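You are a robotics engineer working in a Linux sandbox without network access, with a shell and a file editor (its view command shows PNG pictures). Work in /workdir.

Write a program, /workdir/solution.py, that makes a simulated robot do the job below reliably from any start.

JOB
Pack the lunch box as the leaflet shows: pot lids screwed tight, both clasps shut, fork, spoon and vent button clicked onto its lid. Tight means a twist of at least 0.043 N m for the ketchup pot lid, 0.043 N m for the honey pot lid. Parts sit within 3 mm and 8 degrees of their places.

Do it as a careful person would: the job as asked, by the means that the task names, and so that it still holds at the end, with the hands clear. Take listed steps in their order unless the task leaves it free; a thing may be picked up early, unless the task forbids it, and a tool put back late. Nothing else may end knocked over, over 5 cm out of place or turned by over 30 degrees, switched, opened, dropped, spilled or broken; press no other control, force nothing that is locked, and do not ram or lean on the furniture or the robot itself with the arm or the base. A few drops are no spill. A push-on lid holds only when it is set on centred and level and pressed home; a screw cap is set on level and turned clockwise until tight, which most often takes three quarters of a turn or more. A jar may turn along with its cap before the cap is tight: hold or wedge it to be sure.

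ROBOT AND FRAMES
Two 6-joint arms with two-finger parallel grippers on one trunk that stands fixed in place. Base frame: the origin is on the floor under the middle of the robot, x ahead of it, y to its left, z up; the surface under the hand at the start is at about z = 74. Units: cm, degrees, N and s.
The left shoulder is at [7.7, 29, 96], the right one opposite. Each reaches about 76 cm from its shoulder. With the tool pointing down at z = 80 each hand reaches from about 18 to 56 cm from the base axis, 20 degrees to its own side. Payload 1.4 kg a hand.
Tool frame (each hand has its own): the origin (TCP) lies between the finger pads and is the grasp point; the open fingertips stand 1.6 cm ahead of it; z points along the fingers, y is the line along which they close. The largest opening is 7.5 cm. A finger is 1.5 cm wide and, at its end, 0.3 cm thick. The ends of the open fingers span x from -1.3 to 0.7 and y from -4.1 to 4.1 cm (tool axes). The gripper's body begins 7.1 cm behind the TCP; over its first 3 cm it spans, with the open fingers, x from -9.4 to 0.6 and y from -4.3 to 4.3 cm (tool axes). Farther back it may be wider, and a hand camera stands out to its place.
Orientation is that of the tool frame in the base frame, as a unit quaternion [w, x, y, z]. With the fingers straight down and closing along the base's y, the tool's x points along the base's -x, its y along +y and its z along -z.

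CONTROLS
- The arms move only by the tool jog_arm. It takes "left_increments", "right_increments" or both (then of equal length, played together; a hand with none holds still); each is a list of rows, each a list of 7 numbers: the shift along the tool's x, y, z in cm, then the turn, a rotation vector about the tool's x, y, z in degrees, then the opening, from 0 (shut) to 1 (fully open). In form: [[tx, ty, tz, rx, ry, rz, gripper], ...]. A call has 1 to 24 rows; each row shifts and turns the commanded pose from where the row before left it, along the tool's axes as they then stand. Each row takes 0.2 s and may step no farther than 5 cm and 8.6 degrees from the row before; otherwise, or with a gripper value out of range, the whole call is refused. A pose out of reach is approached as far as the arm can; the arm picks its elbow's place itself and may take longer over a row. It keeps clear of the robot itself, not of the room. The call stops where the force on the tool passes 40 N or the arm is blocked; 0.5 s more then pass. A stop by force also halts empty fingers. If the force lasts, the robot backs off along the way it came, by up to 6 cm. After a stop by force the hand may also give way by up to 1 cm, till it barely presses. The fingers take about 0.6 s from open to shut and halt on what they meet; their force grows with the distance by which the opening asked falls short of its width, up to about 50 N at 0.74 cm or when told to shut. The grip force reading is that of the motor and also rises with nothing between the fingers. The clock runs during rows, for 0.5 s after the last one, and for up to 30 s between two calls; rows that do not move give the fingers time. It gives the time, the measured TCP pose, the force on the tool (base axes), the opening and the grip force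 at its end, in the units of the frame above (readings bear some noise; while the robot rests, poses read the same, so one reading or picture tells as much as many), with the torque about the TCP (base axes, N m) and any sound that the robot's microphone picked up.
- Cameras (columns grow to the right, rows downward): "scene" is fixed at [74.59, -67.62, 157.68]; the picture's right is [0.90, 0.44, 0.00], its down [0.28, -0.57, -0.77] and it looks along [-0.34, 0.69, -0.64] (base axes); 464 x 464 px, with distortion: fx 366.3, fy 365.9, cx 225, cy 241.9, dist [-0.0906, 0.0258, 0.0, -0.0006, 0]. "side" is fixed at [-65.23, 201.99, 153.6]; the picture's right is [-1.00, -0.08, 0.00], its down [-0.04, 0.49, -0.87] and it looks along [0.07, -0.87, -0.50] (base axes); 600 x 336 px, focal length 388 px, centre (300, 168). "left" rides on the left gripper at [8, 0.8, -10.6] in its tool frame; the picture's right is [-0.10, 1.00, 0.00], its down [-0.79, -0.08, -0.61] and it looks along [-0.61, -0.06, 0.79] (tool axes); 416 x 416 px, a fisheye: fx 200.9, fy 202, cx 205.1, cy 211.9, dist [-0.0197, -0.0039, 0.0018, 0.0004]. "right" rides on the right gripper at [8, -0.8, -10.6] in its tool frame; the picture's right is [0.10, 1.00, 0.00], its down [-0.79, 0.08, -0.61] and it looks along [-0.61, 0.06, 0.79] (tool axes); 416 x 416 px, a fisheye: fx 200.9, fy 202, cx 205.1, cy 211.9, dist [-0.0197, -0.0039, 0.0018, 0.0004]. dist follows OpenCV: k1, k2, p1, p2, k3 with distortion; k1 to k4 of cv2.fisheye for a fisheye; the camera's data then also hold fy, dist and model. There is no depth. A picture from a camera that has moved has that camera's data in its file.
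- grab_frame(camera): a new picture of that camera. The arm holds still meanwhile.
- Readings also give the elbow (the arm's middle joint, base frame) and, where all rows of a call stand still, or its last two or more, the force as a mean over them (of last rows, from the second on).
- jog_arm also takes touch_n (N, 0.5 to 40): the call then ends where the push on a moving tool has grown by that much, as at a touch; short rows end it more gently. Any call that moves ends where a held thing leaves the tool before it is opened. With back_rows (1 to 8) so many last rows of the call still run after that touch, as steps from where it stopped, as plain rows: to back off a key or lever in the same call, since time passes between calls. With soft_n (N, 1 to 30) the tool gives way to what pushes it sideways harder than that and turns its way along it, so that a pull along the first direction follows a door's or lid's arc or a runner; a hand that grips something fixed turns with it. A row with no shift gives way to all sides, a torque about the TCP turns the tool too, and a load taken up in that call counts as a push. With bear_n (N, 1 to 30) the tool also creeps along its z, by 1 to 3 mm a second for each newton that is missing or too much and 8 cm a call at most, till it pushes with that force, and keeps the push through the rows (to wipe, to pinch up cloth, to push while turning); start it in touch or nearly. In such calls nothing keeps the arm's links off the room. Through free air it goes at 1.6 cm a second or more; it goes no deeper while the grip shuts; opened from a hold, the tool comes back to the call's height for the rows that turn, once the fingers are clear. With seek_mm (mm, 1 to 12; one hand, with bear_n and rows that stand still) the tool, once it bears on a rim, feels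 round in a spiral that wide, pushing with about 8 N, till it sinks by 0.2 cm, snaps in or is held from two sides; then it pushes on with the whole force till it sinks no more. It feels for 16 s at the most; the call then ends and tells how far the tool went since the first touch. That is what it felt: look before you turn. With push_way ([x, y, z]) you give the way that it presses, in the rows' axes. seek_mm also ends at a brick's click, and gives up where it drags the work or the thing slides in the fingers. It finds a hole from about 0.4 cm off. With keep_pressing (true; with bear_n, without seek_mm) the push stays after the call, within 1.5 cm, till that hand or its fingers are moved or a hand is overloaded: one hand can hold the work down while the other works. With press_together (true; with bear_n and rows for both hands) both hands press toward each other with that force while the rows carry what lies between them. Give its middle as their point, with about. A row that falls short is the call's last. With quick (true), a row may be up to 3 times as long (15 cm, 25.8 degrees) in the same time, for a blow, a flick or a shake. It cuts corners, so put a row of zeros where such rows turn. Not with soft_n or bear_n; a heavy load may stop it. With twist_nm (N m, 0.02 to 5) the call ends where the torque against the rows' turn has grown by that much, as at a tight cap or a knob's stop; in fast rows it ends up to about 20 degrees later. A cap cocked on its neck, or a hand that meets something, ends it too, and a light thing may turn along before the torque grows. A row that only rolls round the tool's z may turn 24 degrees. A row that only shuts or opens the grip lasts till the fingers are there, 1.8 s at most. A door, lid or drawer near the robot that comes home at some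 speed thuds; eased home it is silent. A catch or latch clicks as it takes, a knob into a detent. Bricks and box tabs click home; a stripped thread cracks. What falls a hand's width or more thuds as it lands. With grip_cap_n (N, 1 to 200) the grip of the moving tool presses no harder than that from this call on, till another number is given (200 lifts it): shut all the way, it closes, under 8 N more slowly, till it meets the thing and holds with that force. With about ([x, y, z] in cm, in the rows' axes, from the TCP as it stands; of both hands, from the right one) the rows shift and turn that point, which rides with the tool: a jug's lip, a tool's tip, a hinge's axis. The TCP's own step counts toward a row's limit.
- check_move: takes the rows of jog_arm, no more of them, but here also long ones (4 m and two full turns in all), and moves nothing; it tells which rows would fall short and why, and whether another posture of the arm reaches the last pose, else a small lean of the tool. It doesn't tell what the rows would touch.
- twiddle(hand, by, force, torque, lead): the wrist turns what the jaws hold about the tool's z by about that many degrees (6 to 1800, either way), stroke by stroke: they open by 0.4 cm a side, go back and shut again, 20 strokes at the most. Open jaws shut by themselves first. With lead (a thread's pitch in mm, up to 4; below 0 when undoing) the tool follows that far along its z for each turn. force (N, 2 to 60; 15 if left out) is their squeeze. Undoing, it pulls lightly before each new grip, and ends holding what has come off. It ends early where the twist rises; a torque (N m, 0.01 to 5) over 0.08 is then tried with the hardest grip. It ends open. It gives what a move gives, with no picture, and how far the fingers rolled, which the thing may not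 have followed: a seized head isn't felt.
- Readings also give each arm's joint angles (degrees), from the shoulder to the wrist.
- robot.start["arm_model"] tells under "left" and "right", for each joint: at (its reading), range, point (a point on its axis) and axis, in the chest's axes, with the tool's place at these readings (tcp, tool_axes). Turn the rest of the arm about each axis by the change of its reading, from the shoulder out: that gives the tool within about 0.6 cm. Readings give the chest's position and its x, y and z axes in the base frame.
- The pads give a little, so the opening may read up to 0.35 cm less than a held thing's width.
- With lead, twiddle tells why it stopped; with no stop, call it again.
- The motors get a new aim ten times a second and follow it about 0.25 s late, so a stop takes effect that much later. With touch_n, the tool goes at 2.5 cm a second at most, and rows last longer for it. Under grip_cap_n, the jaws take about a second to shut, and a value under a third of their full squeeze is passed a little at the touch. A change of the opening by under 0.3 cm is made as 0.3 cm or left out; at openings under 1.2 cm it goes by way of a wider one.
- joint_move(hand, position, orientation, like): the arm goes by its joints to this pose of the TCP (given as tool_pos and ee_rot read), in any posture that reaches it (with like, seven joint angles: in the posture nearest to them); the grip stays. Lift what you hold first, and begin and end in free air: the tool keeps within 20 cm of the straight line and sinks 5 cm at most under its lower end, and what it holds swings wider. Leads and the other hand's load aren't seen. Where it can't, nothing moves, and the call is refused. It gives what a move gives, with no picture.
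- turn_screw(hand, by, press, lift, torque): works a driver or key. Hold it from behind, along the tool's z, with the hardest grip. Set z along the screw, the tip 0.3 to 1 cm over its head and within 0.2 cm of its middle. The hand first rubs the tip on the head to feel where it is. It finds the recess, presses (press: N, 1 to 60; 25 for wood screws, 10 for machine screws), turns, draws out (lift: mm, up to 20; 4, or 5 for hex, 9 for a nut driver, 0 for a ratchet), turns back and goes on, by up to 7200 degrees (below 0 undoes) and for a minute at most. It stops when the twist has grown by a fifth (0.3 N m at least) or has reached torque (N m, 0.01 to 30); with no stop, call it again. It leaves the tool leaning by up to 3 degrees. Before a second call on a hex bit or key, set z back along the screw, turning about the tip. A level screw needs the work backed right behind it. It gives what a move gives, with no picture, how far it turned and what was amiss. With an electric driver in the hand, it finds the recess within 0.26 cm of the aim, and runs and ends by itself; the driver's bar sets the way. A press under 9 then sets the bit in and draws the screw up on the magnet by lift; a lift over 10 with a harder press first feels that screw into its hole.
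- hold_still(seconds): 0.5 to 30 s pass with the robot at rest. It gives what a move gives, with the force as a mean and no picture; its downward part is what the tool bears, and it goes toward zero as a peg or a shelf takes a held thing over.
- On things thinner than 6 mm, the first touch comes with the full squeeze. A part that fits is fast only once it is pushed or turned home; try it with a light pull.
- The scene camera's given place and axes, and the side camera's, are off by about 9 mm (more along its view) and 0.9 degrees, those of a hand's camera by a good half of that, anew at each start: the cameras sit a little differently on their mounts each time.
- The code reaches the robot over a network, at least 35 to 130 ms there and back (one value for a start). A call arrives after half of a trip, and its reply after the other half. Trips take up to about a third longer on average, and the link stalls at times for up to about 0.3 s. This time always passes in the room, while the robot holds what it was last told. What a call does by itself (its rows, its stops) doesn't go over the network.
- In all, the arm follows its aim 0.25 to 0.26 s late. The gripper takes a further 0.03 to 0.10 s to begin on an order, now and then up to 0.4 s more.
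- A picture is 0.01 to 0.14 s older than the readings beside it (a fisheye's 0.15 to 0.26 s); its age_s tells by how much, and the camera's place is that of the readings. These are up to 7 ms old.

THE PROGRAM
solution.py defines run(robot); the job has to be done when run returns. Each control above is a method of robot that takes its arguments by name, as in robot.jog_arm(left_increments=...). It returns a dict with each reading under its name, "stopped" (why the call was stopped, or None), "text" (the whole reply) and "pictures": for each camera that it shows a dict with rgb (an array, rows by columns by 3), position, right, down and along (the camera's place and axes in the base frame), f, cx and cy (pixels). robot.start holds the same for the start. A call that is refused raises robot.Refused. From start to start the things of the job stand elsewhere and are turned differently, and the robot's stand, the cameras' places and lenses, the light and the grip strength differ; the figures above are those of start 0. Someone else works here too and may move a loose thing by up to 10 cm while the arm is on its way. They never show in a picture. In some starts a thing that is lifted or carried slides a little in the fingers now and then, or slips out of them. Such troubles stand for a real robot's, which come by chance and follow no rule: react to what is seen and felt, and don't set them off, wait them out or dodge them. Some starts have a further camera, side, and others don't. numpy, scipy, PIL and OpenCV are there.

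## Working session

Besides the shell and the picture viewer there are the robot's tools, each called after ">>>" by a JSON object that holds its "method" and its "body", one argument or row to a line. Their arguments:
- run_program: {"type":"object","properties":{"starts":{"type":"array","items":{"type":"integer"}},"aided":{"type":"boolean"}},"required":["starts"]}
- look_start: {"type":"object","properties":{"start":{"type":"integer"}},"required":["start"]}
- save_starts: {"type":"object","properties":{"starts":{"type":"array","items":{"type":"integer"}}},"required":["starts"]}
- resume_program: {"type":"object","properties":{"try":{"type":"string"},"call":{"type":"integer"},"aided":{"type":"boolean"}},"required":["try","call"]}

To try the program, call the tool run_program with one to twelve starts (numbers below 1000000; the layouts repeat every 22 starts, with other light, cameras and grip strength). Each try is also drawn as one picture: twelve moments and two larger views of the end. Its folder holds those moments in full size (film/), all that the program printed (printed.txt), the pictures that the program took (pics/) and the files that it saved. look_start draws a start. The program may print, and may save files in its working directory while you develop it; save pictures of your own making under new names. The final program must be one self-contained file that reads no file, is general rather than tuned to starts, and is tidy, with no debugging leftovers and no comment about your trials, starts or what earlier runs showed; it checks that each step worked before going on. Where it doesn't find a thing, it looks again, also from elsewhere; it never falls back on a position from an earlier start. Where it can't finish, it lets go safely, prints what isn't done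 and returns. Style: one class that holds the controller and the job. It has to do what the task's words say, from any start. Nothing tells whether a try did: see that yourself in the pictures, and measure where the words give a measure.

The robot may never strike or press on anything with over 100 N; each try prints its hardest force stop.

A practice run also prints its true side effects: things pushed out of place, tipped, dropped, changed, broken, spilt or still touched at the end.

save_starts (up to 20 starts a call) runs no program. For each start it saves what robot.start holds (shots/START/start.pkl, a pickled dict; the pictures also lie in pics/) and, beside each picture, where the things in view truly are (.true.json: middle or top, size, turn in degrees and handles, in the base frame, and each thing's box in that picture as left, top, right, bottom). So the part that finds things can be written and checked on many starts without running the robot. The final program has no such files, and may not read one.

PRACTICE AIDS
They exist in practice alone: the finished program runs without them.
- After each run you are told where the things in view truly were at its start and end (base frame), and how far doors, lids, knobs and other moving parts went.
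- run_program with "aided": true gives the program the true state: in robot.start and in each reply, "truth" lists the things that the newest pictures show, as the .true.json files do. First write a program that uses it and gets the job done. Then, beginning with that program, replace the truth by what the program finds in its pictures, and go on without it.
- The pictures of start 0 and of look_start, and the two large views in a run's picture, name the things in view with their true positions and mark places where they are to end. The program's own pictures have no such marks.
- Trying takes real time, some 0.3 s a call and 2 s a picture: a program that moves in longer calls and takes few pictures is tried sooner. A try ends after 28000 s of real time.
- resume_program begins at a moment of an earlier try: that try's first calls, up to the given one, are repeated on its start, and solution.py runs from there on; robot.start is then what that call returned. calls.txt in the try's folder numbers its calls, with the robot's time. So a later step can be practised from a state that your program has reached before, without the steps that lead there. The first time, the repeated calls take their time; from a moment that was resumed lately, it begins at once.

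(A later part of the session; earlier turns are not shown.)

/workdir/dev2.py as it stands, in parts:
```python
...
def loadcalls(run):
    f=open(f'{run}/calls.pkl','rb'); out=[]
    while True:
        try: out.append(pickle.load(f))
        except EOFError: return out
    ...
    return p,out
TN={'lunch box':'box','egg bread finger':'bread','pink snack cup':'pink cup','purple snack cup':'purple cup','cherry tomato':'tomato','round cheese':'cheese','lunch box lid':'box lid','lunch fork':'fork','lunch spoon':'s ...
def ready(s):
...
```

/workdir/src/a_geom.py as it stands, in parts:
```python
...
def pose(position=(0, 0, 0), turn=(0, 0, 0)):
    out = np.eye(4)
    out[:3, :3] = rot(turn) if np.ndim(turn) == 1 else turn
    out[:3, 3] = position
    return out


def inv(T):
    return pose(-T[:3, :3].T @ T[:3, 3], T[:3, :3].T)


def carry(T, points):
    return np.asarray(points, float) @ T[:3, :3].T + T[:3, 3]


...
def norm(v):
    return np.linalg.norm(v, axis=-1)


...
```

```bash
cd /workdir && cat > t_tr.py <<'E'
"""t_tr.py RUN name..: true places in the box frame whenever they change"""
from dev2 import *
C=loadcalls('runs/'+sys.argv[1]); last={}
for n,(name,k,r) in enumerate(C):
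    tr=r.get('truth') or []; b=[t for t in tr if t['name']=='lunch box']
    if not b: continue
    B=pose(np.subtract(b[0]['centre'],(0,0,2.8)),b[0]['yaw']*Z)
    for t in tr:
        if any(w in t['name'] for w in sys.argv[2:]):
            p=carry(inv(B),t['centre'])
            if t['name'] not in last or norm(p-last[t['name']])>.12:
                last[t['name']]=p
                if norm(p[:2])<12: print(n,t['name'],p,t['yaw']-b[0]['yaw'],t['tilt'])
E
python3 t_tr.py 032_start3 tomato cheese pink purple; python3 t_tr.py 033_start3 tomato cheese pink purple
```

```text
0 pink snack cup [-0.19  3.53  1.7 ] 9.0 0
0 purple snack cup [ 0.08 -3.27  1.7 ] 25.0 0
10 round cheese [ 0.03 -3.14  7.7 ] -5.0 3
12 round cheese [ 0.01 -2.92  3.2 ] -5.0 3
13 round cheese [ 0.12 -3.18  2.7 ] -5.0 3
17 round cheese [-0.01 -3.23  2.7 ] -5.0 3
18 round cheese [-0.01 -3.23  1.8 ] -5.0 0
30 cherry tomato [-0.14  3.4   8.1 ] 0.0 1
32 cherry tomato [-0.4   3.83  3.2 ] 0.0 1
33 cherry tomato [-0.32  3.47  2.6 ] 0.0 0
34 cherry tomato [-0.36  3.38  2.2 ] -5.0 1
110 purple snack cup [-0.05 -3.32  1.7 ] 25.0 0
110 round cheese [-0.14 -3.29  1.8 ] -5.0 0
166 purple snack cup [ 0.08 -3.27  1.7 ] 25.0 0
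166 round cheese [-0.01 -3.23  1.8 ] -5.0 0
176 cherry tomato [-0.23  3.44  2.2 ] -5.0 0
0 pink snack cup [-0.19  3.53  1.7 ] 7.0 0
0 purple snack cup [ 0.08 -3.27  1.7 ] 25.0 0
0 cherry tomato [-0.36  3.38  2.2 ] -5.0 0
0 round cheese [-0.01 -3.23  1.8 ] -5.0 0
```

```bash
cd /workdir && wc -l src/* && cat build.py ed.py
```

```text
  200 src/a_geom.py
  314 src/b_vision.py
  284 src/c_parts.py
  193 src/d_control.py
   44 src/e_see.py
   30 src/f_views.py
  101 src/g_survey.py
  102 src/h_find.py
  174 src/i_plan.py
  176 src/j_handle.py
  223 src/k_steps.py
 1841 total
#!/usr/bin/env python3
import sys,glob
s='\n\n'.join(open(f).read().strip('\n')+'\n' for f in sorted(glob.glob('/workdir/src/[a-d]_*.py')))
s+=''.join('\n'+open(f).read().strip('\n')+'\n' for f in sorted(glob.glob('/workdir/src/[e-y]_*.py')))
s+='\n\n'+'\n\n'.join(open(f).read() for f in (['/workdir/ex/rec.py']+sys.argv[1:] if sys.argv[1:] else ['/workdir/src/z_run.py']))
open('/workdir/solution.py','w').write(s); compile(s,'solution.py','exec'); print(len(s.splitlines()),'lines')
def sub(f,a,b,n=1):
    f=f if '/' in f else 'src/'+f+'.py'
    s=open(f).read(); assert a in s,(f,a); open(f,'w').write(s.replace(a,b) if n==0 else s.replace(a,b,n))
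def cut(f,a,b,new):
    """replace from the start of a up to (not including) b"""
    f=f if '/' in f else 'src/'+f+'.py'
    s=open(f).read(); i=s.index(a); j=s.index(b,i+1) if b else len(s); open(f,'w').write(s[:i]+new+s[j:])
```

```bash
cd /workdir && cat src/a_geom.py src/c_parts.py src/d_control.py
```

```text
"""Packs the lunch box as its leaflet shows.

Units are cm, degrees and N.  Poses are 4 x 4 matrices in the base frame.
"""
from functools import lru_cache
from types import SimpleNamespace as Record

import cv2
import numpy as np
from scipy.linalg import block_diag
from scipy.optimize import linear_sum_assignment, linprog
from scipy.spatial import ConvexHull
from scipy.spatial.transform import Rotation

# ---------------------------------------------------------------- poses

X, Y, Z = np.eye(3)


def rot(vector):
    """Rotation matrix of a rotation vector in degrees."""
    return cv2.Rodrigues(np.radians(np.asarray(vector, float)))[0]


def rotvec(matrix):
    return np.degrees(Rotation.from_matrix(matrix[:3, :3]).as_rotvec())


def pose(position=(0, 0, 0), turn=(0, 0, 0)):
    out = np.eye(4)
    out[:3, :3] = rot(turn) if np.ndim(turn) == 1 else turn
    out[:3, 3] = position
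    return out


def inv(T):
    return pose(-T[:3, :3].T @ T[:3, 3], T[:3, :3].T)


def carry(T, points):
    return np.asarray(points, float) @ T[:3, :3].T + T[:3, 3]


def nudged(T, step):
    """T shifted by step[:3] and turned about its own origin by step[3:], in base axes."""
    step = np.asarray(step, float)
    return pose(T[:3, 3] + step[:3], rot(step[3:]) @ T[:3, :3])


def moved(T, shift):
    return pose(T[:3, 3] + shift, T[:3, :3])


def gap(A, B):
    """The step that nudges B into A."""
    return np.r_[A[:3, 3] - B[:3, 3], rotvec(A[:3, :3] @ B[:3, :3].T)]


def between(A, B, part):
    return nudged(A, gap(B, A) * part)


def heading(T):
    return np.degrees(np.arctan2(T[1, 0], T[0, 0]))


def lean(T):
    return np.degrees(np.arccos(np.clip(T[2, 2], -1, 1)))


def wrapped(angle, period=360):
    return (angle + period / 2) % period - period / 2


def norm(v):
    return np.linalg.norm(v, axis=-1)


def unit(v):
    return v / np.maximum(norm(v), 1e-9)[..., None]


# ---------------------------------------------------------------- the arms

SIDE = {"left": 1, "right": -1}
DOWN = np.diag([-1.0, 1.0, -1.0])
WRIST_TO_TCP = np.array([4.4, 0, 16.63])
UPPER_ARM, FOREARM, WRIST_LINK = 26.4, np.array([24.5, 0, 6.0]), 7.4
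JOINT_LOW = np.array([-148, -88, 22, -88, 2, -118])
JOINT_HIGH = np.array([173, 118, 175, 88, 178, 118])


def tool_axes(yaw=0.0, pitch=0.0):
    """Fingers down, then swung away from the camera by pitch and turned by yaw."""
    return rot(yaw * Z) @ rot(-pitch * Y) @ DOWN


def chain(hand, q):
    """Place and axis of each joint, and the tool's pose."""
    s = SIDE[hand]
    links = (((6, 30 * s, 96), -s * Z, q[0]), ((2, 0, 0), Y, q[1]),
             (UPPER_ARM * Z, Y, q[2] - 90), (FOREARM, Y, q[3] - 90),
             (-WRIST_LINK * Z, s * X, q[4] - 90), ((0, 0, 0), s * Z, q[5]))
    T, places, axes = np.eye(4), [], []
    for offset, axis, angle in links:
        T = T @ pose(offset, axis * angle)
        places.append(T[:3, 3])
        axes.append(T[:3, :3] @ axis)
    return np.array(places), np.array(axes), T @ pose(DOWN @ WRIST_TO_TCP, DOWN)


def forward(hand, q):
    return chain(hand, q)[2]


def inverse(hand, T):
    """Joint angles of one or many tool poses, elbow up; not a number beyond the arm's length."""
    s = SIDE[hand]
    x, y, z = np.moveaxis(T[..., :3, 3] - T[..., :3, :3] @ WRIST_TO_TCP - (6, 30 * s, 96), -1, 0)
    swing = np.arctan2(y, x)
    first, second, third = np.moveaxis(T[..., :3, :3] @ DOWN, (-2, -1), (0, 1))
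    outward, across = np.cos(swing) * first + np.sin(swing) * second, np.cos(swing) * second - np.sin(swing) * first
    pitch, side = np.arctan2(outward[2], third[2]), -np.arcsin(np.clip(across[2], -1, 1))
    roll = np.arctan2(across[0], across[1])
    out, up = np.hypot(x, y) - 2 + WRIST_LINK * np.sin(pitch), z + WRIST_LINK * np.cos(pitch)
    fore = norm(FOREARM)
    cosine = (out ** 2 + up ** 2 - UPPER_ARM ** 2 - fore ** 2) / (2 * UPPER_ARM * fore)
    bend = np.arccos(np.where(np.abs(cosine) <= 1, cosine, np.nan))
    shoulder = np.arctan2(out, up) - np.arctan2(fore * np.sin(bend), UPPER_ARM + fore * cosine)
    elbow = bend + np.arctan2(FOREARM[2], FOREARM[0])
    return np.degrees(np.stack([-s * swing, shoulder, elbow, pitch - shoulder - elbow + np.pi,
                                np.pi / 2 + s * side, s * roll], -1))


def allowed(q, margin=0.0):
    return ((q > JOINT_LOW + margin) & (q < JOINT_HIGH - margin)).all(-1)


# What sets the true tool apart from the read one, as rows of six: the joints' zero errors, their
# sag per N m, their slack, a nudge of the shoulder and a nudge of the tool.
ERRORS_MEAN = np.array([[0] * 6, [0, 0.07, 0, 0.4, 0.7, 0], [-0.14, -0.03, 0, -0.02, -0.07, -0.04],
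                        [0, 0, 0, 0, -0.55, 0], [0, 0, -0.08, 0.15, -0.5, 0]])
ERRORS_SPREAD = np.array([[0.8, 1.4, 1.4, 1.8, 1.8, 1.8], [0.01, 0.04, 0.08, 0.25, 0.4, 0.1], [0.04] * 6,
                          [0.15, 0.15, 0.15, 0.25, 0.3, 0.05], [0.05, 0.05, 0.08, 0.2, 0.2, 0.1]])
LINK_MASSES = np.array([0, 1.4, 1.0, 0.47, 0.4, 0.7])
JOINT_PLAY = np.array([0.25, 0.7, 0.45, 0.38, 0.42, 0.42])  # how far friction holds a joint behind its aim
STIFFNESS = np.array([1.4, 1.4, 1.4, 0.175, 0.175, 0.175])  # N m per degree
READING_NOISE = np.array([0.012, 0.012, 0.012, 0.04, 0.04, 0.04])


def jacobian(hand, q):
    """How the tool is nudged by one degree of each joint."""
    places, axes, T = chain(hand, q)
    return np.c_[np.cross(np.radians(axes), T[:3, 3] - places), axes].T


def gravity_torques(hand, q):
    places, axes, T = chain(hand, q)
    middles = np.r_[(places[:4] + places[1:5]) / 2, [places[4], carry(T, (-4.4, 0, -10))]]
    beyond = np.triu(np.ones((6, 6))) * LINK_MASSES
    moments = beyond @ middles - beyond.sum(1)[:, None] * places
    return 0.0981 * np.sum(np.cross(moments, -Z) * axes, 1)


def shoulder_nudge(hand, step):
    shoulder = pose((6, 30 * SIDE[hand], 96))
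    return nudged(shoulder, step) @ inv(shoulder)


def true_tool(hand, q, way, errors):
    """Where the tool really is at joint readings q, which were last driven the given way."""
    zero, sag, slack, shoulder, tool = errors
    links = q + zero + sag * gravity_torques(hand, q + zero) + slack * way
    return shoulder_nudge(hand, shoulder) @ forward(hand, links) @ pose(tool[:3], tool[3:])


def rough_joints(hand, T, errors):
    """The joint readings that really bring the tool to one or many poses, leaving sag and slack aside."""
    zero, _, _, shoulder, tool = errors
    return inverse(hand, inv(shoulder_nudge(hand, shoulder)) @ T @ inv(pose(tool[:3], tool[3:]))) - zero


def true_joints(hand, T, errors):
    """The joint readings that really bring the tool to T, leaving the slack aside; None if it is too far."""
    q = rough_joints(hand, T, errors)
    return None if np.isnan(q).any() else q - errors[1] * gravity_torques(hand, q + errors[0])


def shifted_origin(lever):
    """Turns a nudge of a frame into the same motion of a frame that lies `lever` farther on."""
    out = np.eye(6)
    out[:3, 3:] = np.radians(np.cross(np.eye(3), lever).T)
    return out


def error_slopes(hand, q, way):
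    """How the tool is nudged by each of the arm's errors."""
    J, T = jacobian(hand, q), forward(hand, q)
    return np.c_[J, J * gravity_torques(hand, q), J * way,
                 shifted_origin(T[:3, 3] - (6, 30 * SIDE[hand], 96)), np.kron(np.eye(2), T[:3, :3])]
# ---------------------------------------------------------------- the gripper

CAMERA_AT = np.array([8.0, 0.8, -10.6])
MOUNT_SPREAD = np.array([0.4, 0.4, 0.5, 0.3, 0.3, 0.3])
POSE_NOISE = np.array([0.04, 0.04, 0.04, 0.12, 0.12, 0.12])
WIDEST, TIP = 7.5, 1.6
FINGER_TIP = [(0.65, 0, TIP), (0.65, 0.27, TIP), (-0.38, 0, TIP), (-0.38, 0.15, TIP)]
FINGER_KINK = [(0.65, 0, -1.04), (0.65, 0.72, -1.04), (-1.2, 0, 0.93), (-1.2, 0.15, 0.93)]
FINGER_ROOT = [(0.65, 0.28, -5), (0.65, 2.34, -5), (-6.35, 0.28, -5), (-6.35, 0.5, -5)]
FINGER_BASE = [(x, y, z) for x in (0.9, -8) for y in (0.2, 3.1) for z in (-4.7, -7)]
PALM = solid(slab((10.4, 9.4, 10), (-4.2, 0, -11.3)), alike="dark")


def nominal_mount(hand):
    """The hand camera's pose in the tool frame, as built."""
    s = SIDE[hand]
    return pose(CAMERA_AT * (1, s, 1), rot((90 + 5.6 * s) * Z) @ rot(-37.75 * X))


@lru_cache(maxsize=200)
def gripper(width):
    parts = ((FINGER_TIP + FINGER_KINK, "dark"), (FINGER_KINK + FINGER_ROOT, "dark"), (FINGER_BASE, None))
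    return [solid((np.array(points) + (0, width / 2 + 0.01, 0)) * (1, s, 1), colour, "dark")
            for s in (1, -1) for points, colour in parts] + [PALM]


@lru_cache(maxsize=200)
def gripper_points(width):
    """Points on the fingers' backs, the hand's body and its camera."""
    z = np.linspace(TIP, -5, 15)
    thickness, back = np.interp(z, (-5, -1.04, TIP), (2.34, 0.72, 0.27)), np.interp(z, (-5, 0.93, TIP), (-7.2, -1.2, -0.38))
    finger = np.concatenate([np.c_[x, side * thickness, z] for side, count in ((1, 5), (0, 2))
                             for x in np.linspace(back, 0.65, count)] + [np.array(FINGER_BASE) * (1, 0.8, 1)])
    finger += (0, width / 2, 0)
    body = [(x, y, -7.1) for x in np.linspace(-9.4, 0.6, 5) for y in np.linspace(-4.5, 4.5, 5)]
    camera = [(x, y, z) for x, z in ((6, -10), (8, -9.3), (10.8, -10.2)) for y in (-2.5, 0, 2.5)]
    return np.concatenate([finger, finger * (1, -1, 1), body, camera])


def pinching(point, axes):
    """The tool pose whose fingertips close on a point, the lowest of them level with it."""
    low = (np.array(FINGER_TIP + FINGER_KINK) @ axes.T)[:, 2].min()
    middle = axes @ (-0.1, 0, 1.1)
    return pose(np.subtract(point, (*middle[:2], low)), axes)


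# ---------------------------------------------------------------- the lunch box and its parts
# Each part's origin lies under its middle and its x runs lengthwise; the box's x points to the rings.

TABLE, MAT, MAT_SIZE = 74.0, 74.8, np.array([73.6, 34.1])
FLOOR = 0.4
HINGE, CLASP_OPEN, CLASP_SHUT = np.array([12.15, 0, 3.94]), -6.0, 90.0
LID_TOP = 1.1


def block(colour, size, corner=0.0, edge=0.0, at=(0, 0, 0), alike=None):
    return solid(slab(size, np.add(at, size[2] / 2 * Z), corner, edge), colour, alike)


def disc(colour, radius, height, edge, at=(0, 0, 0), alike=None, stretch=1.0):
    rim = [(radius - edge * (1 - np.cos(a)), edge * (1 - np.sin(a))) for a in np.radians([0, 45, 90])]
    return solid(lathe(rim + [(r, height - z) for r, z in rim], at, stretch), colour, alike)


def pot(colour, alike=None):
    return [disc(colour, 2.02, 2.75, 0.1, alike=alike), disc(colour, 1.85, 0.9, 0.1, 2.47 * Z, alike)]


def cup(colour):
    return [solid(lathe([(2.19, 0), (2.82, 2.56), (2.8, 2.6)]), colour)]


def fork_head(start, end, half, thickness, at):
    neck = [(x, s * y, z) for x, y in ((start, 0.48), (3.2, half), (3.4, half))
            for s in (1, -1) for z in (0, thickness)]
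    return [solid(np.add(neck, at), "orange")] + [
        block("orange", (end - 3.2, 0.42, thickness), at=np.add(at, (end / 2 + 1.6, k * (half - 0.21), 0)))
        for k in (-1, 0, 1)]


def clasp_frame(end, angle):
    """The frame of the clasp at one end of the box (1 or -1), raised by this angle."""
    return pose(turn=(90 - 90 * end) * Z) @ pose(HINGE, -angle * Y)


@lru_cache(maxsize=200)
def clasp(end, angle):
    return [solid(carry(clasp_frame(end, angle), slab(size, at)), "orange")
            for size, at in (((2.97, 5.92, 0.32), (1.4, 0, 0)), ((0.32, 5.92, 1.16), (2.73, 0, 0.42)))]


def prism(size, corner=0.0, at=(0, 0), wall=None):
    """An upright obstacle; with a wall's thickness it is hollow."""
    return Record(size=np.array(size), corner=corner, at=np.array([*at, 0]), wall=wall)


def kind(size, period, bodies, width, tips, squeeze, alongs=(0,), prisms=None):
    """A kind of part.  It looks the same after a turn by `period` (0 if round).  It is held over `width`
    at one of the places `alongs`, with the fingertips `tips` above its foot and a force of `squeeze`."""
    corner = size[0] / 2 if period == 0 else min(size[1] / 2, 0.6)
    return Record(size=np.array(size), corner=corner, period=period, bodies=bodies, colour=bodies[0].colour,
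                  width=width, tips=tips, squeeze=squeeze, alongs=alongs, prisms=prisms or [prism(size, corner)])


ROBOT_FRONT = 16.8  # of the beam that carries the arms
ROBOT_BODY = block(None, (30, 82, 6), at=(ROBOT_FRONT - 15, 0, 80.2))
BOX_SHELL = solid(np.r_[slab((23.5, 14.97, 1), 5.1 * Z, 0.87, 0.08), slab((23.19, 14.66, 2), Z, 0.87, 0.33)], "teal")
BOX_LUGS = [block(None, (0.9, 8.2, 1.0), at=(12.1 * end, 0, 3.45)) for end in (1, -1)]
BOX_WALLS = [block(None, size, at=np.multiply(at, side)) for side in (1, -1)
             for size, at in (((23.3, 0.3, 5.6), (0, 7.33, 0)), ((0.3, 14.8, 5.6), (11.6, 0, 0)))]
LID_BODIES = [
    block("green", (23.7, 15.2, 0.06), 1.0, at=(LID_TOP - 0.06) * Z),
    block("teal", (7.95, 1.31, 2.1), 0.3, 0.3, 0.75 * Z),
    disc("teal", 0.385, 0.72, 0.03, (-8.03, 0, LID_TOP)),
    disc("purple", 1.365, 0.02, 0.005, (3.62, -4.425, LID_TOP), stretch=1.525),
    *fork_head(1.4, 5.85, 1.1, 0.02, (0, 4.425, LID_TOP)),
    *[block("teal", (0.76, 0.3, 0.58), 0.06, 0.06, (x, y + side, LID_TOP))
      for x in (-4.71, 0.71) for y in (-4.425, 4.425) for side in (-0.873, 0.873)]]
BUTTON_BODIES = [solid(lathe([(1.08, 1.12), (1.04, 1.25), (0.92, 1.32)]), "white"),
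                 solid(lathe([(1.04, 0), (1.06, 1.2)]), "white", "shade")]
TOMATO = solid(lathe([(1.47 * np.sin(a), 1.39 * (1 - np.cos(a))) for a in np.radians(np.arange(7.5, 180, 15))]), "red")

BOX_PRISMS = [prism((23.2, 14.67, 5.6), 0.72, wall=0.3), prism((23, 14.5, FLOOR)),
              *[prism((3.4, 8.2, 4.8), at=(13.45 * end, 0)) for end in (1, -1)],
              *[prism((1.15, 0.6, 4.7), at=(x, y)) for x in (-3.9, 3.9) for y in (-6.9, 6.9)]]
LID_PRISMS = [prism((23.7, 15.2, LID_TOP), 1.0), prism((7.95, 1.31, 2.85)), prism((0.8, 0.8, 1.8), 0.4, (-8.03, 0)),
              *[prism((0.76, 2.05, 1.7), at=(x, y)) for x in (-4.71, 0.71) for y in (-4.425, 4.425)]]
CUP_PRISMS = [prism((5.2, 5.2, 2.6), 2.6, wall=0.42)]
CUP_TAPER = 13.5

KINDS = {
    "box": kind((29.5, 15.0, 5.6), 360, [BOX_SHELL], 0.7, 3.2, 30, (0, -7.8, 7.8), BOX_PRISMS),
    "rack": kind((10.4, 6.6, 1.7), 180, [block(None, (10.2, 6.2, 1.6))], 0, 0, 0),
    "divider": kind((14.2, 0.4, 4.5), 180, [block("green", (14.2, 0.4, 4.5))], 0.4, 2.4, 30, (0, -2, 2)),
    "ice pack": kind((12.5, 4.2, 1.4), 180, [block("blue", (12.5, 4.15, 1.42), 0.5, 0.45)], 4.2, 0.6, 20,
                     (0, -1.5, 1.5, -3.5, 3.5)),
    "bread": kind((9.7, 3.5, 1.65), 180, [block("yellow", (9.6, 3.48, 1.65), 0.7, 0.3)], 3.5, 0.3, 3.5),
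    "purple cup": kind((5.6, 5.6, 2.6), 0, cup("purple"), 0.6, 1.1, 4, prisms=CUP_PRISMS),
    "pink cup": kind((5.6, 5.6, 2.6), 0, cup("pink"), 0.6, 1.1, 4, prisms=CUP_PRISMS),
    "cheese": kind((3.4, 3.4, 2.0), 0, [disc("cream", 1.68, 2.0, 0.42, alike="yellow")], 3.35, 1.2, 3.5),
    "tomato": kind((3.0, 3.0, 2.8), 0, [TOMATO], 2.9, 1.2, 3.5),
    "honey pot": kind((4.1, 4.1, 3.4), 0, pot("amber", "yellow"), 4.05, 1.6, 15),
    "ketchup pot": kind((4.1, 4.1, 3.4), 0, pot("red"), 4.05, 1.6, 15),
< truncated lines 344-388 >
...y.points + LID_FOOT * Z, body.colour) for body in LID_BODIES[1:]]
TURN_STEP, HOVER = 15, 5.0
PARKING, HANDING_OVER, HOPELESS = 2.5, 3.5, 100  # what one more move, or a part left out, costs in planning


@lru_cache(maxsize=None)
def holds(name):
    """The ways to hold a kind: grips (tool poses in the part's frame) with their awkwardness, the turns
    that leave the part looking the same, and the tool pose for each grip under each turn.
    Grips that are not square to the part serve only to fetch it nearer."""
    part = KINDS[name]
    frames = [(pose((along, 0, 0), flip * Z), abs(along - part.alongs[0]) / 2)
              for along in part.alongs for flip in ((0, 180) if part.period == 360 else (0,))]
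    if name.endswith("cup"):
        frames = [(pose((0, side * 1.93, 0), -side * CUP_TAPER * X), 0) for side in (1, -1)]
    if name == "box":
        frames = [(moved(T, side * 7.33 * Y), cost) for T, cost in frames for side in (1, -1)]
    middle = pose((part.tips + 0.3) * Z)
    slants = [(roll, skew) for skew in ((0, 30, -30) if part.period and part.size[0] < 13 else (0,))
              for roll in ((0,) if name in ("box", "divider") else (0, 13, -13))]
    grips, costs, skews, square = zip(*[
        (T @ middle @ pose(turn=skew * Z) @ pose(turn=roll * X) @ inv(middle)
         @ pinching(part.tips * Z, tool_axes(0, pitch)),
         cost + (pitch / (20 if pitch > 0 else 12)) ** 2 + abs(roll) / 4 + abs(skew) / 4, skew, roll == skew == 0)
        for roll, skew in slants for T, cost in frames
        for pitch in range(21 if skew else 0 if roll else -21, 36, 7)])
    turns = np.array([pose(turn=angle * Z) for angle in range(0, 360, part.period or TURN_STEP)])
    tools = turns @ np.array(grips)[:, None]
    spans = part.width / np.cos(np.radians(skews)) + 1.5 * np.abs(np.tan(np.radians(skews)))
    hands = np.array([gripper_points(round(span + 0.2, 1)) for span in spans])
    return Record(grips=grips, costs=np.array(costs), skews=skews, spans=spans, square=np.array(square),
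                  turns=turns, tools=tools, points=carry_all(tools, hands[:, None]).astype(np.float32))


def own_body(view):
    """What the robot itself hides in a view."""
    return [(body, view.tool) for body in gripper(round(view.width, 1))] + [(ROBOT_BODY, np.eye(4))]


def footprint(name):
    """Points that, each widened by the kind's corner, cover its footprint."""
    half = KINDS[name].size[:2] / 2 - KINDS[name].corner
    return np.array([(x, y, 0) for x in np.linspace(-half[0], half[0], int(half[0] + 1.9))
                     for y in np.linspace(-half[1], half[1], int(half[1] + 1.9))])


def carry_all(poses, points):
    return points @ np.swapaxes(poses[..., :3, :3], -1, -2) + poses[..., None, :3, 3]


def rounded_distance(points, size, corner):
    """How far points lie outside a rounded rectangle about the origin; below zero inside it."""
    beyond = np.abs(points[..., :2]) - np.asarray(size)[:2] / 2 + corner
    return norm(np.maximum(beyond, 0)) + np.minimum(beyond.max(-1), 0) - corner


def beside(name, points):
    """How far points in a part's own frame lie beside its footprint."""
    if name == "mat":
        return rounded_distance(points, MAT_SIZE, 1.0)
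    return rounded_distance(points, KINDS[name].size, KINDS[name].corner)


@lru_cache(maxsize=None)
def sole(name):
    """Points of the face that a kind stands on."""
    grid = np.mgrid[-12:12.1:0.25, -8:8.1:0.25, :1].reshape(3, -1).T
    inside = -beside(name, grid) - {"purple cup": 0.6, "pink cup": 0.6, "tomato": 1.2}.get(name, 0.1)
    return grid[(inside >= 0) & (inside < 0.3) | (inside >= 0) & (grid % 1 == 0).all(1)]


def candidates(name, votes, angles, count):
    """The places and headings at which a map best shows a footprint with nothing around it."""
    half = int(norm((MAT_SIZE if name == "mat" else KINDS[name].size)[:2]) / 2 / MAP_CELL) + 7
    grid = (np.indices((2 * half + 1,) * 2).transpose(1, 2, 0) - half) * MAP_CELL
    best, turned, out = np.zeros(MAP_SHAPE, np.float32), np.zeros(MAP_SHAPE), []
    for angle in angles:
        away = beside(name, grid @ rot(angle * Z)[:2, :2])
        inside, band = (away < 0) & (away > -2), (away > 0.2) & (away < 1.4)
        score = cv2.filter2D(votes, -1, np.float32(inside / inside.sum() - band / band.sum()))
        turned[score > best], best = angle, np.maximum(best, score)
    while len(out) < count and best.max() > 0.12:
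        cell = np.unravel_index(np.argmax(best), MAP_SHAPE)
        out.append(pose((*cell_places(cell), MAT), turned[cell] * Z))
        cv2.circle(best, tuple(map(int, cell[::-1])), 10, 0, -1)
    return out


def overlaps(part, name, T):
    """Whether a thing of this kind at T would lie where the part does."""
    return min(beside(part.name, (inv(part.T) @ T)[:3, 3]), beside(name, (inv(T) @ part.T)[:3, 3])) < 0.5


def spacing(name, poses, things):
    """How far a kind's footprint stays from all the things, at one or many poses."""
    points = carry_all(poses, footprint(name))
    return np.min([beside(other, carry(inv(T), points)).min(-1) for other, T in things], 0) - KINDS[name].corner
class LunchPacker:
    """Drives both arms by what their cameras show, and packs the box step by step."""

    def __init__(self, robot):
        self.robot = robot
        self.arms = [Record(hand=hand, slots=slice(30 * i, 30 * i + 30), mount=nominal_mount(hand), q=None,
                            way=np.zeros(6), play=JOINT_PLAY.copy(), moves=0, opening=WIDEST, held=None,
                            gains=np.ones(3), home=True)
                     for i, hand in enumerate(SIDE)]
        self.state = np.r_[ERRORS_MEAN.ravel(), ERRORS_MEAN.ravel()]
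        self.doubt = np.diag(np.r_[ERRORS_SPREAD.ravel(), ERRORS_SPREAD.ravel(), np.ones(6)] ** 2)
        self.box, self.parts, self.mat = Record(name="box", T=None, packed=None), [], None
        self.clicks, self.covered, self.clasps = 0, False, {1: CLASP_OPEN, -1: CLASP_OPEN}
        self.read(robot.start)
        for arm in self.arms:
            arm.aim = arm.q.copy()

    # ------------------------------------------------------------ moving

    def read(self, reply):
        self.reply = reply
        self.clicks += reply["text"].lower().count("click")
        for arm in self.arms:
            w, *xyz = reply[arm.hand + "_ee_rot"]
            T = pose(reply[arm.hand + "_tool_pos"], Rotation.from_quat([*xyz, w]).as_matrix())
            q = np.delete(reply[arm.hand + "_joint angles"], 2)
            J = jacobian(arm.hand, q) / READING_NOISE[:, None]
            q += np.linalg.solve(J.T @ J + np.eye(6) / 0.035 ** 2, J.T @ (gap(T, forward(arm.hand, q)) / READING_NOISE))
            if arm.q is not None:
                arm.way = np.clip(arm.way + (q - arm.q) / 0.2, -1, 1)
            arm.q, arm.width = q, reply[arm.hand + "_width"]
            arm.force = np.array(reply.get(arm.hand + "_mean force", reply[arm.hand + "_wrist_force"]))

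    def errors(self, arm):
        return self.state[arm.slots].reshape(5, 6)

    def tool(self, arm):
        """The true pose of the tool, as far as it is known."""
        return true_tool(arm.hand, arm.q, arm.way, self.errors(arm))

    def joints(self, arm, T, margin=0.0):
        """The joint readings for a true tool pose; None where it is out of reach."""
        q = true_joints(arm.hand, T, self.errors(arm))
        return q if q is not None and allowed(q, margin) else None

    @staticmethod
    def rows(arm, aims):
        """The rows that take the arm's command through these joint angles."""
        rows = []
        for aim in np.clip(np.reshape(aims, (-1, 6)), JOINT_LOW - 3, JOINT_HIGH + 1):
            step = gap(forward(arm.hand, aim), forward(arm.hand, arm.aim))
            count = int(max(norm(step[:3]) / 4.6, norm(step[3:]) / 8.0)) + 1
            poses = [forward(arm.hand, q) for q in np.linspace(arm.aim, aim, count + 1)]
            for before, after in zip(poses, poses[1:]):
                change = inv(before) @ after
                rows.append([*map(float, change[:3, 3]), *map(float, rotvec(change))])
            arm.aim = aim
        return rows

    def send(self, *moves, rest=2, **options):
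        """Plays (arm, joint aims) pairs together; tells why the robot stopped early, if it did."""
        plans = [(arm, self.rows(arm, aims)) for arm, aims in moves]
        count = max(len(rows) for _, rows in plans) + rest
        for first in range(0, count, 24):
            self.read(self.robot.jog_arm(**options, **{
                arm.hand + "_increments": [row + [float(np.clip(arm.opening / WIDEST, 0, 1))]
                                           for row in (rows + [[0.0] * 6] * count)[first:min(first + 24, count)]]
                for arm, rows in plans}))
            if self.reply["stopped"] or "out of reach" in self.reply["text"]:
                for arm, _ in plans:
                    arm.aim, arm.moves = arm.q.copy(), 0
                return self.reply["stopped"] or "out of reach"
        return None

    def led(self, arm, path):
        """Joint aims that run ahead of the path by what the joints' friction holds back."""
        aims, last, lead = [], arm.q, np.clip(arm.aim - arm.q, -arm.play, arm.play)
        slack, way = self.errors(arm)[2], arm.way
        for q in path:
            change = q - slack * way - last
            moves = np.abs(change) > 0.08
            way = np.where(moves, np.sign(change), way)
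            lead = np.where(moves, way * arm.play, lead)
            last = np.where(moves, q - slack * way, last)
            aims.append(last + lead)
        arm.expected = last
        return aims

    def line(self, arm, start, end, pace):
        """Joint angles along a straight line of the tool, easing off at both ends."""
        first, last = (true_joints(arm.hand, T, self.errors(arm)) for T in (start, end))
        if last is None:
            raise RuntimeError("a place is out of reach")
        first = arm.q if first is None else first
        speeds = np.full(6, min(3 * pace, 7))
        speeds[2] = min(speeds[2], 0.13 * (min(first[2], last[2]) - 12))  # a straight elbow is hard to steer
        count = int(max(norm(end[:3, 3] - start[:3, 3]) / pace, np.abs((last - first) / speeds).max())) + 1
        count += count // 3
        path = []
        for k in range(1, count + 1):
            part = k / count - 0.25 * np.sin(2 * np.pi * k / count) / np.pi
            blend = first + (last - first) * part
            T = true_tool(arm.hand, blend, 0, self.errors(arm))
            T[:3, 3] = start[:3, 3] + (end[:3, 3] - start[:3, 3]) * part
            q = self.joints(arm, T)
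            path.append(blend if q is None else q)
        return path

    def route(self, arm, poses, pace):
        path, start = [], self.tool(arm)
        for end in poses:
            path += self.line(arm, start, end, pace)
            start = end
        return arm, self.led(arm, path)

    def go(self, arm, *poses, pace=3.0, **options):
        """Moves the tool through true poses, `pace` cm to a row."""
        return self.send(self.route(arm, poses, pace), **options)

    def glide(self, arm, *poses, pace=4.5):
        """Moves through free air, and learns from where the arm comes to rest how it trails its command."""
        start = arm.q.copy()
        if self.go(arm, *poses, pace=pace, rest=2 if self.joints(arm, poses[-1])[2] > 50 else 4):
            if self.go(arm, *poses[-2:], pace=1.5):
                raise LookupError("something is in the hand's way")
        miss = np.clip(arm.q - arm.expected, -1.5, 1.5)
        arm.moves += 1
        arm.aim = arm.aim + miss / min(arm.moves, 6)
        if arm.moves > 3:
            far = np.abs(arm.q - start) > 3
            arm.play = np.clip(arm.play - 0.1 * miss * arm.way * far, 0.5 * JOINT_PLAY, 1.8 * JOINT_PLAY)

    def nudge(self, arm, change):
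        """Turns joints by small angles, taking up their friction; the others are eased so that they stay put."""
        start, way = arm.q.copy(), np.sign(change)
        ahead = np.maximum((arm.aim - arm.q) * way, 0.8 * arm.play)
        self.send((arm, [arm.q + change + way * ahead]), rest=1)
        went = np.sign(arm.q - start) * (np.abs(arm.q - start) > 0.15)  # such joints stand just behind their aims
        arm.aim = arm.aim + 0.6 * np.abs(went) * (arm.q + went * arm.play - arm.aim)

    def shortfall(self, arm, goal, point):
        """How the shoulder and the wrist have to turn to bring a point of the tool where the goal has it."""
        tool = self.tool(arm)
        J = shifted_origin(tool[:3, :3] @ point) @ jacobian(arm.hand, arm.q)
        miss = gap(goal @ pose(point), tool @ pose(point))
        change = np.zeros(6)
        change[[1, 3, 4, 5]] = np.linalg.solve(J[np.ix_([0, 1, 2, 5], [1, 3, 4, 5])], miss[[0, 1, 2, 5]])
        return change, J

    def poise(self, arm, goal, point, tolerance, height=0.45, by=()):
        """Stands the tool just over its goal, so that the shoulder alone can bring it down there.

        A single joint keeps to its arc whatever the friction does, and the wrist trims most finely.
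        """
        q = self.joints(arm, goal)
        if q is None:
            raise LookupError("a place is out of reach")
        q[1] += height / jacobian(arm.hand, q)[2, 1]
        self.go(arm, *by, true_tool(arm.hand, q, 0, self.errors(arm)), pace=1.3, rest=1)
        self.trim(arm, goal, point, tolerance)

    def trim(self, arm, goal, point, tolerance):
        for _ in range(5):
            change, J = self.shortfall(arm, goal, point)
            change[:3] = 0
            change[np.abs(change) * (norm(J[:3].T) + 0.12 * np.abs(J[5])) < tolerance] = 0
            if not change.any():
                break
            self.nudge(arm, change)

    def sink(self, arm, goal, point, tries=2):
        """Brings the tool down by the shoulder; tells how far over the goal it stays."""
        for _ in range(tries):
            change, J = self.shortfall(arm, goal, point)
            if -0.2 < -change[1] * J[2, 1] < 0.07:
                break
            self.nudge(arm, change * (0, 1, 0, 0, 0, 0))
        return (carry(self.tool(arm), point) - carry(goal, point))[2]

    @staticmethod
    def strain(arm, q, force, point):
        """How far the aims have to lie beyond joint angles q to push with a force at a point of the tool."""
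        J = shifted_origin(forward(arm.hand, q)[:3, :3] @ point) @ jacobian(arm.hand, q)
        return np.degrees(J[:3].T @ force) / 100 / STIFFNESS

    def bearing(self, arm, q, force, point):
        """The joint aims with which the arm, standing at q, pushes so in spite of its friction."""
        extra = self.strain(arm, q, force, point)
        return q + extra + np.clip(extra, -arm.play, arm.play)

    def grip(self, arm, opening, squeeze=200, rest=2):
        arm.opening = opening
        return self.send((arm, [arm.q]), rest=rest, grip_cap_n=squeeze)
```

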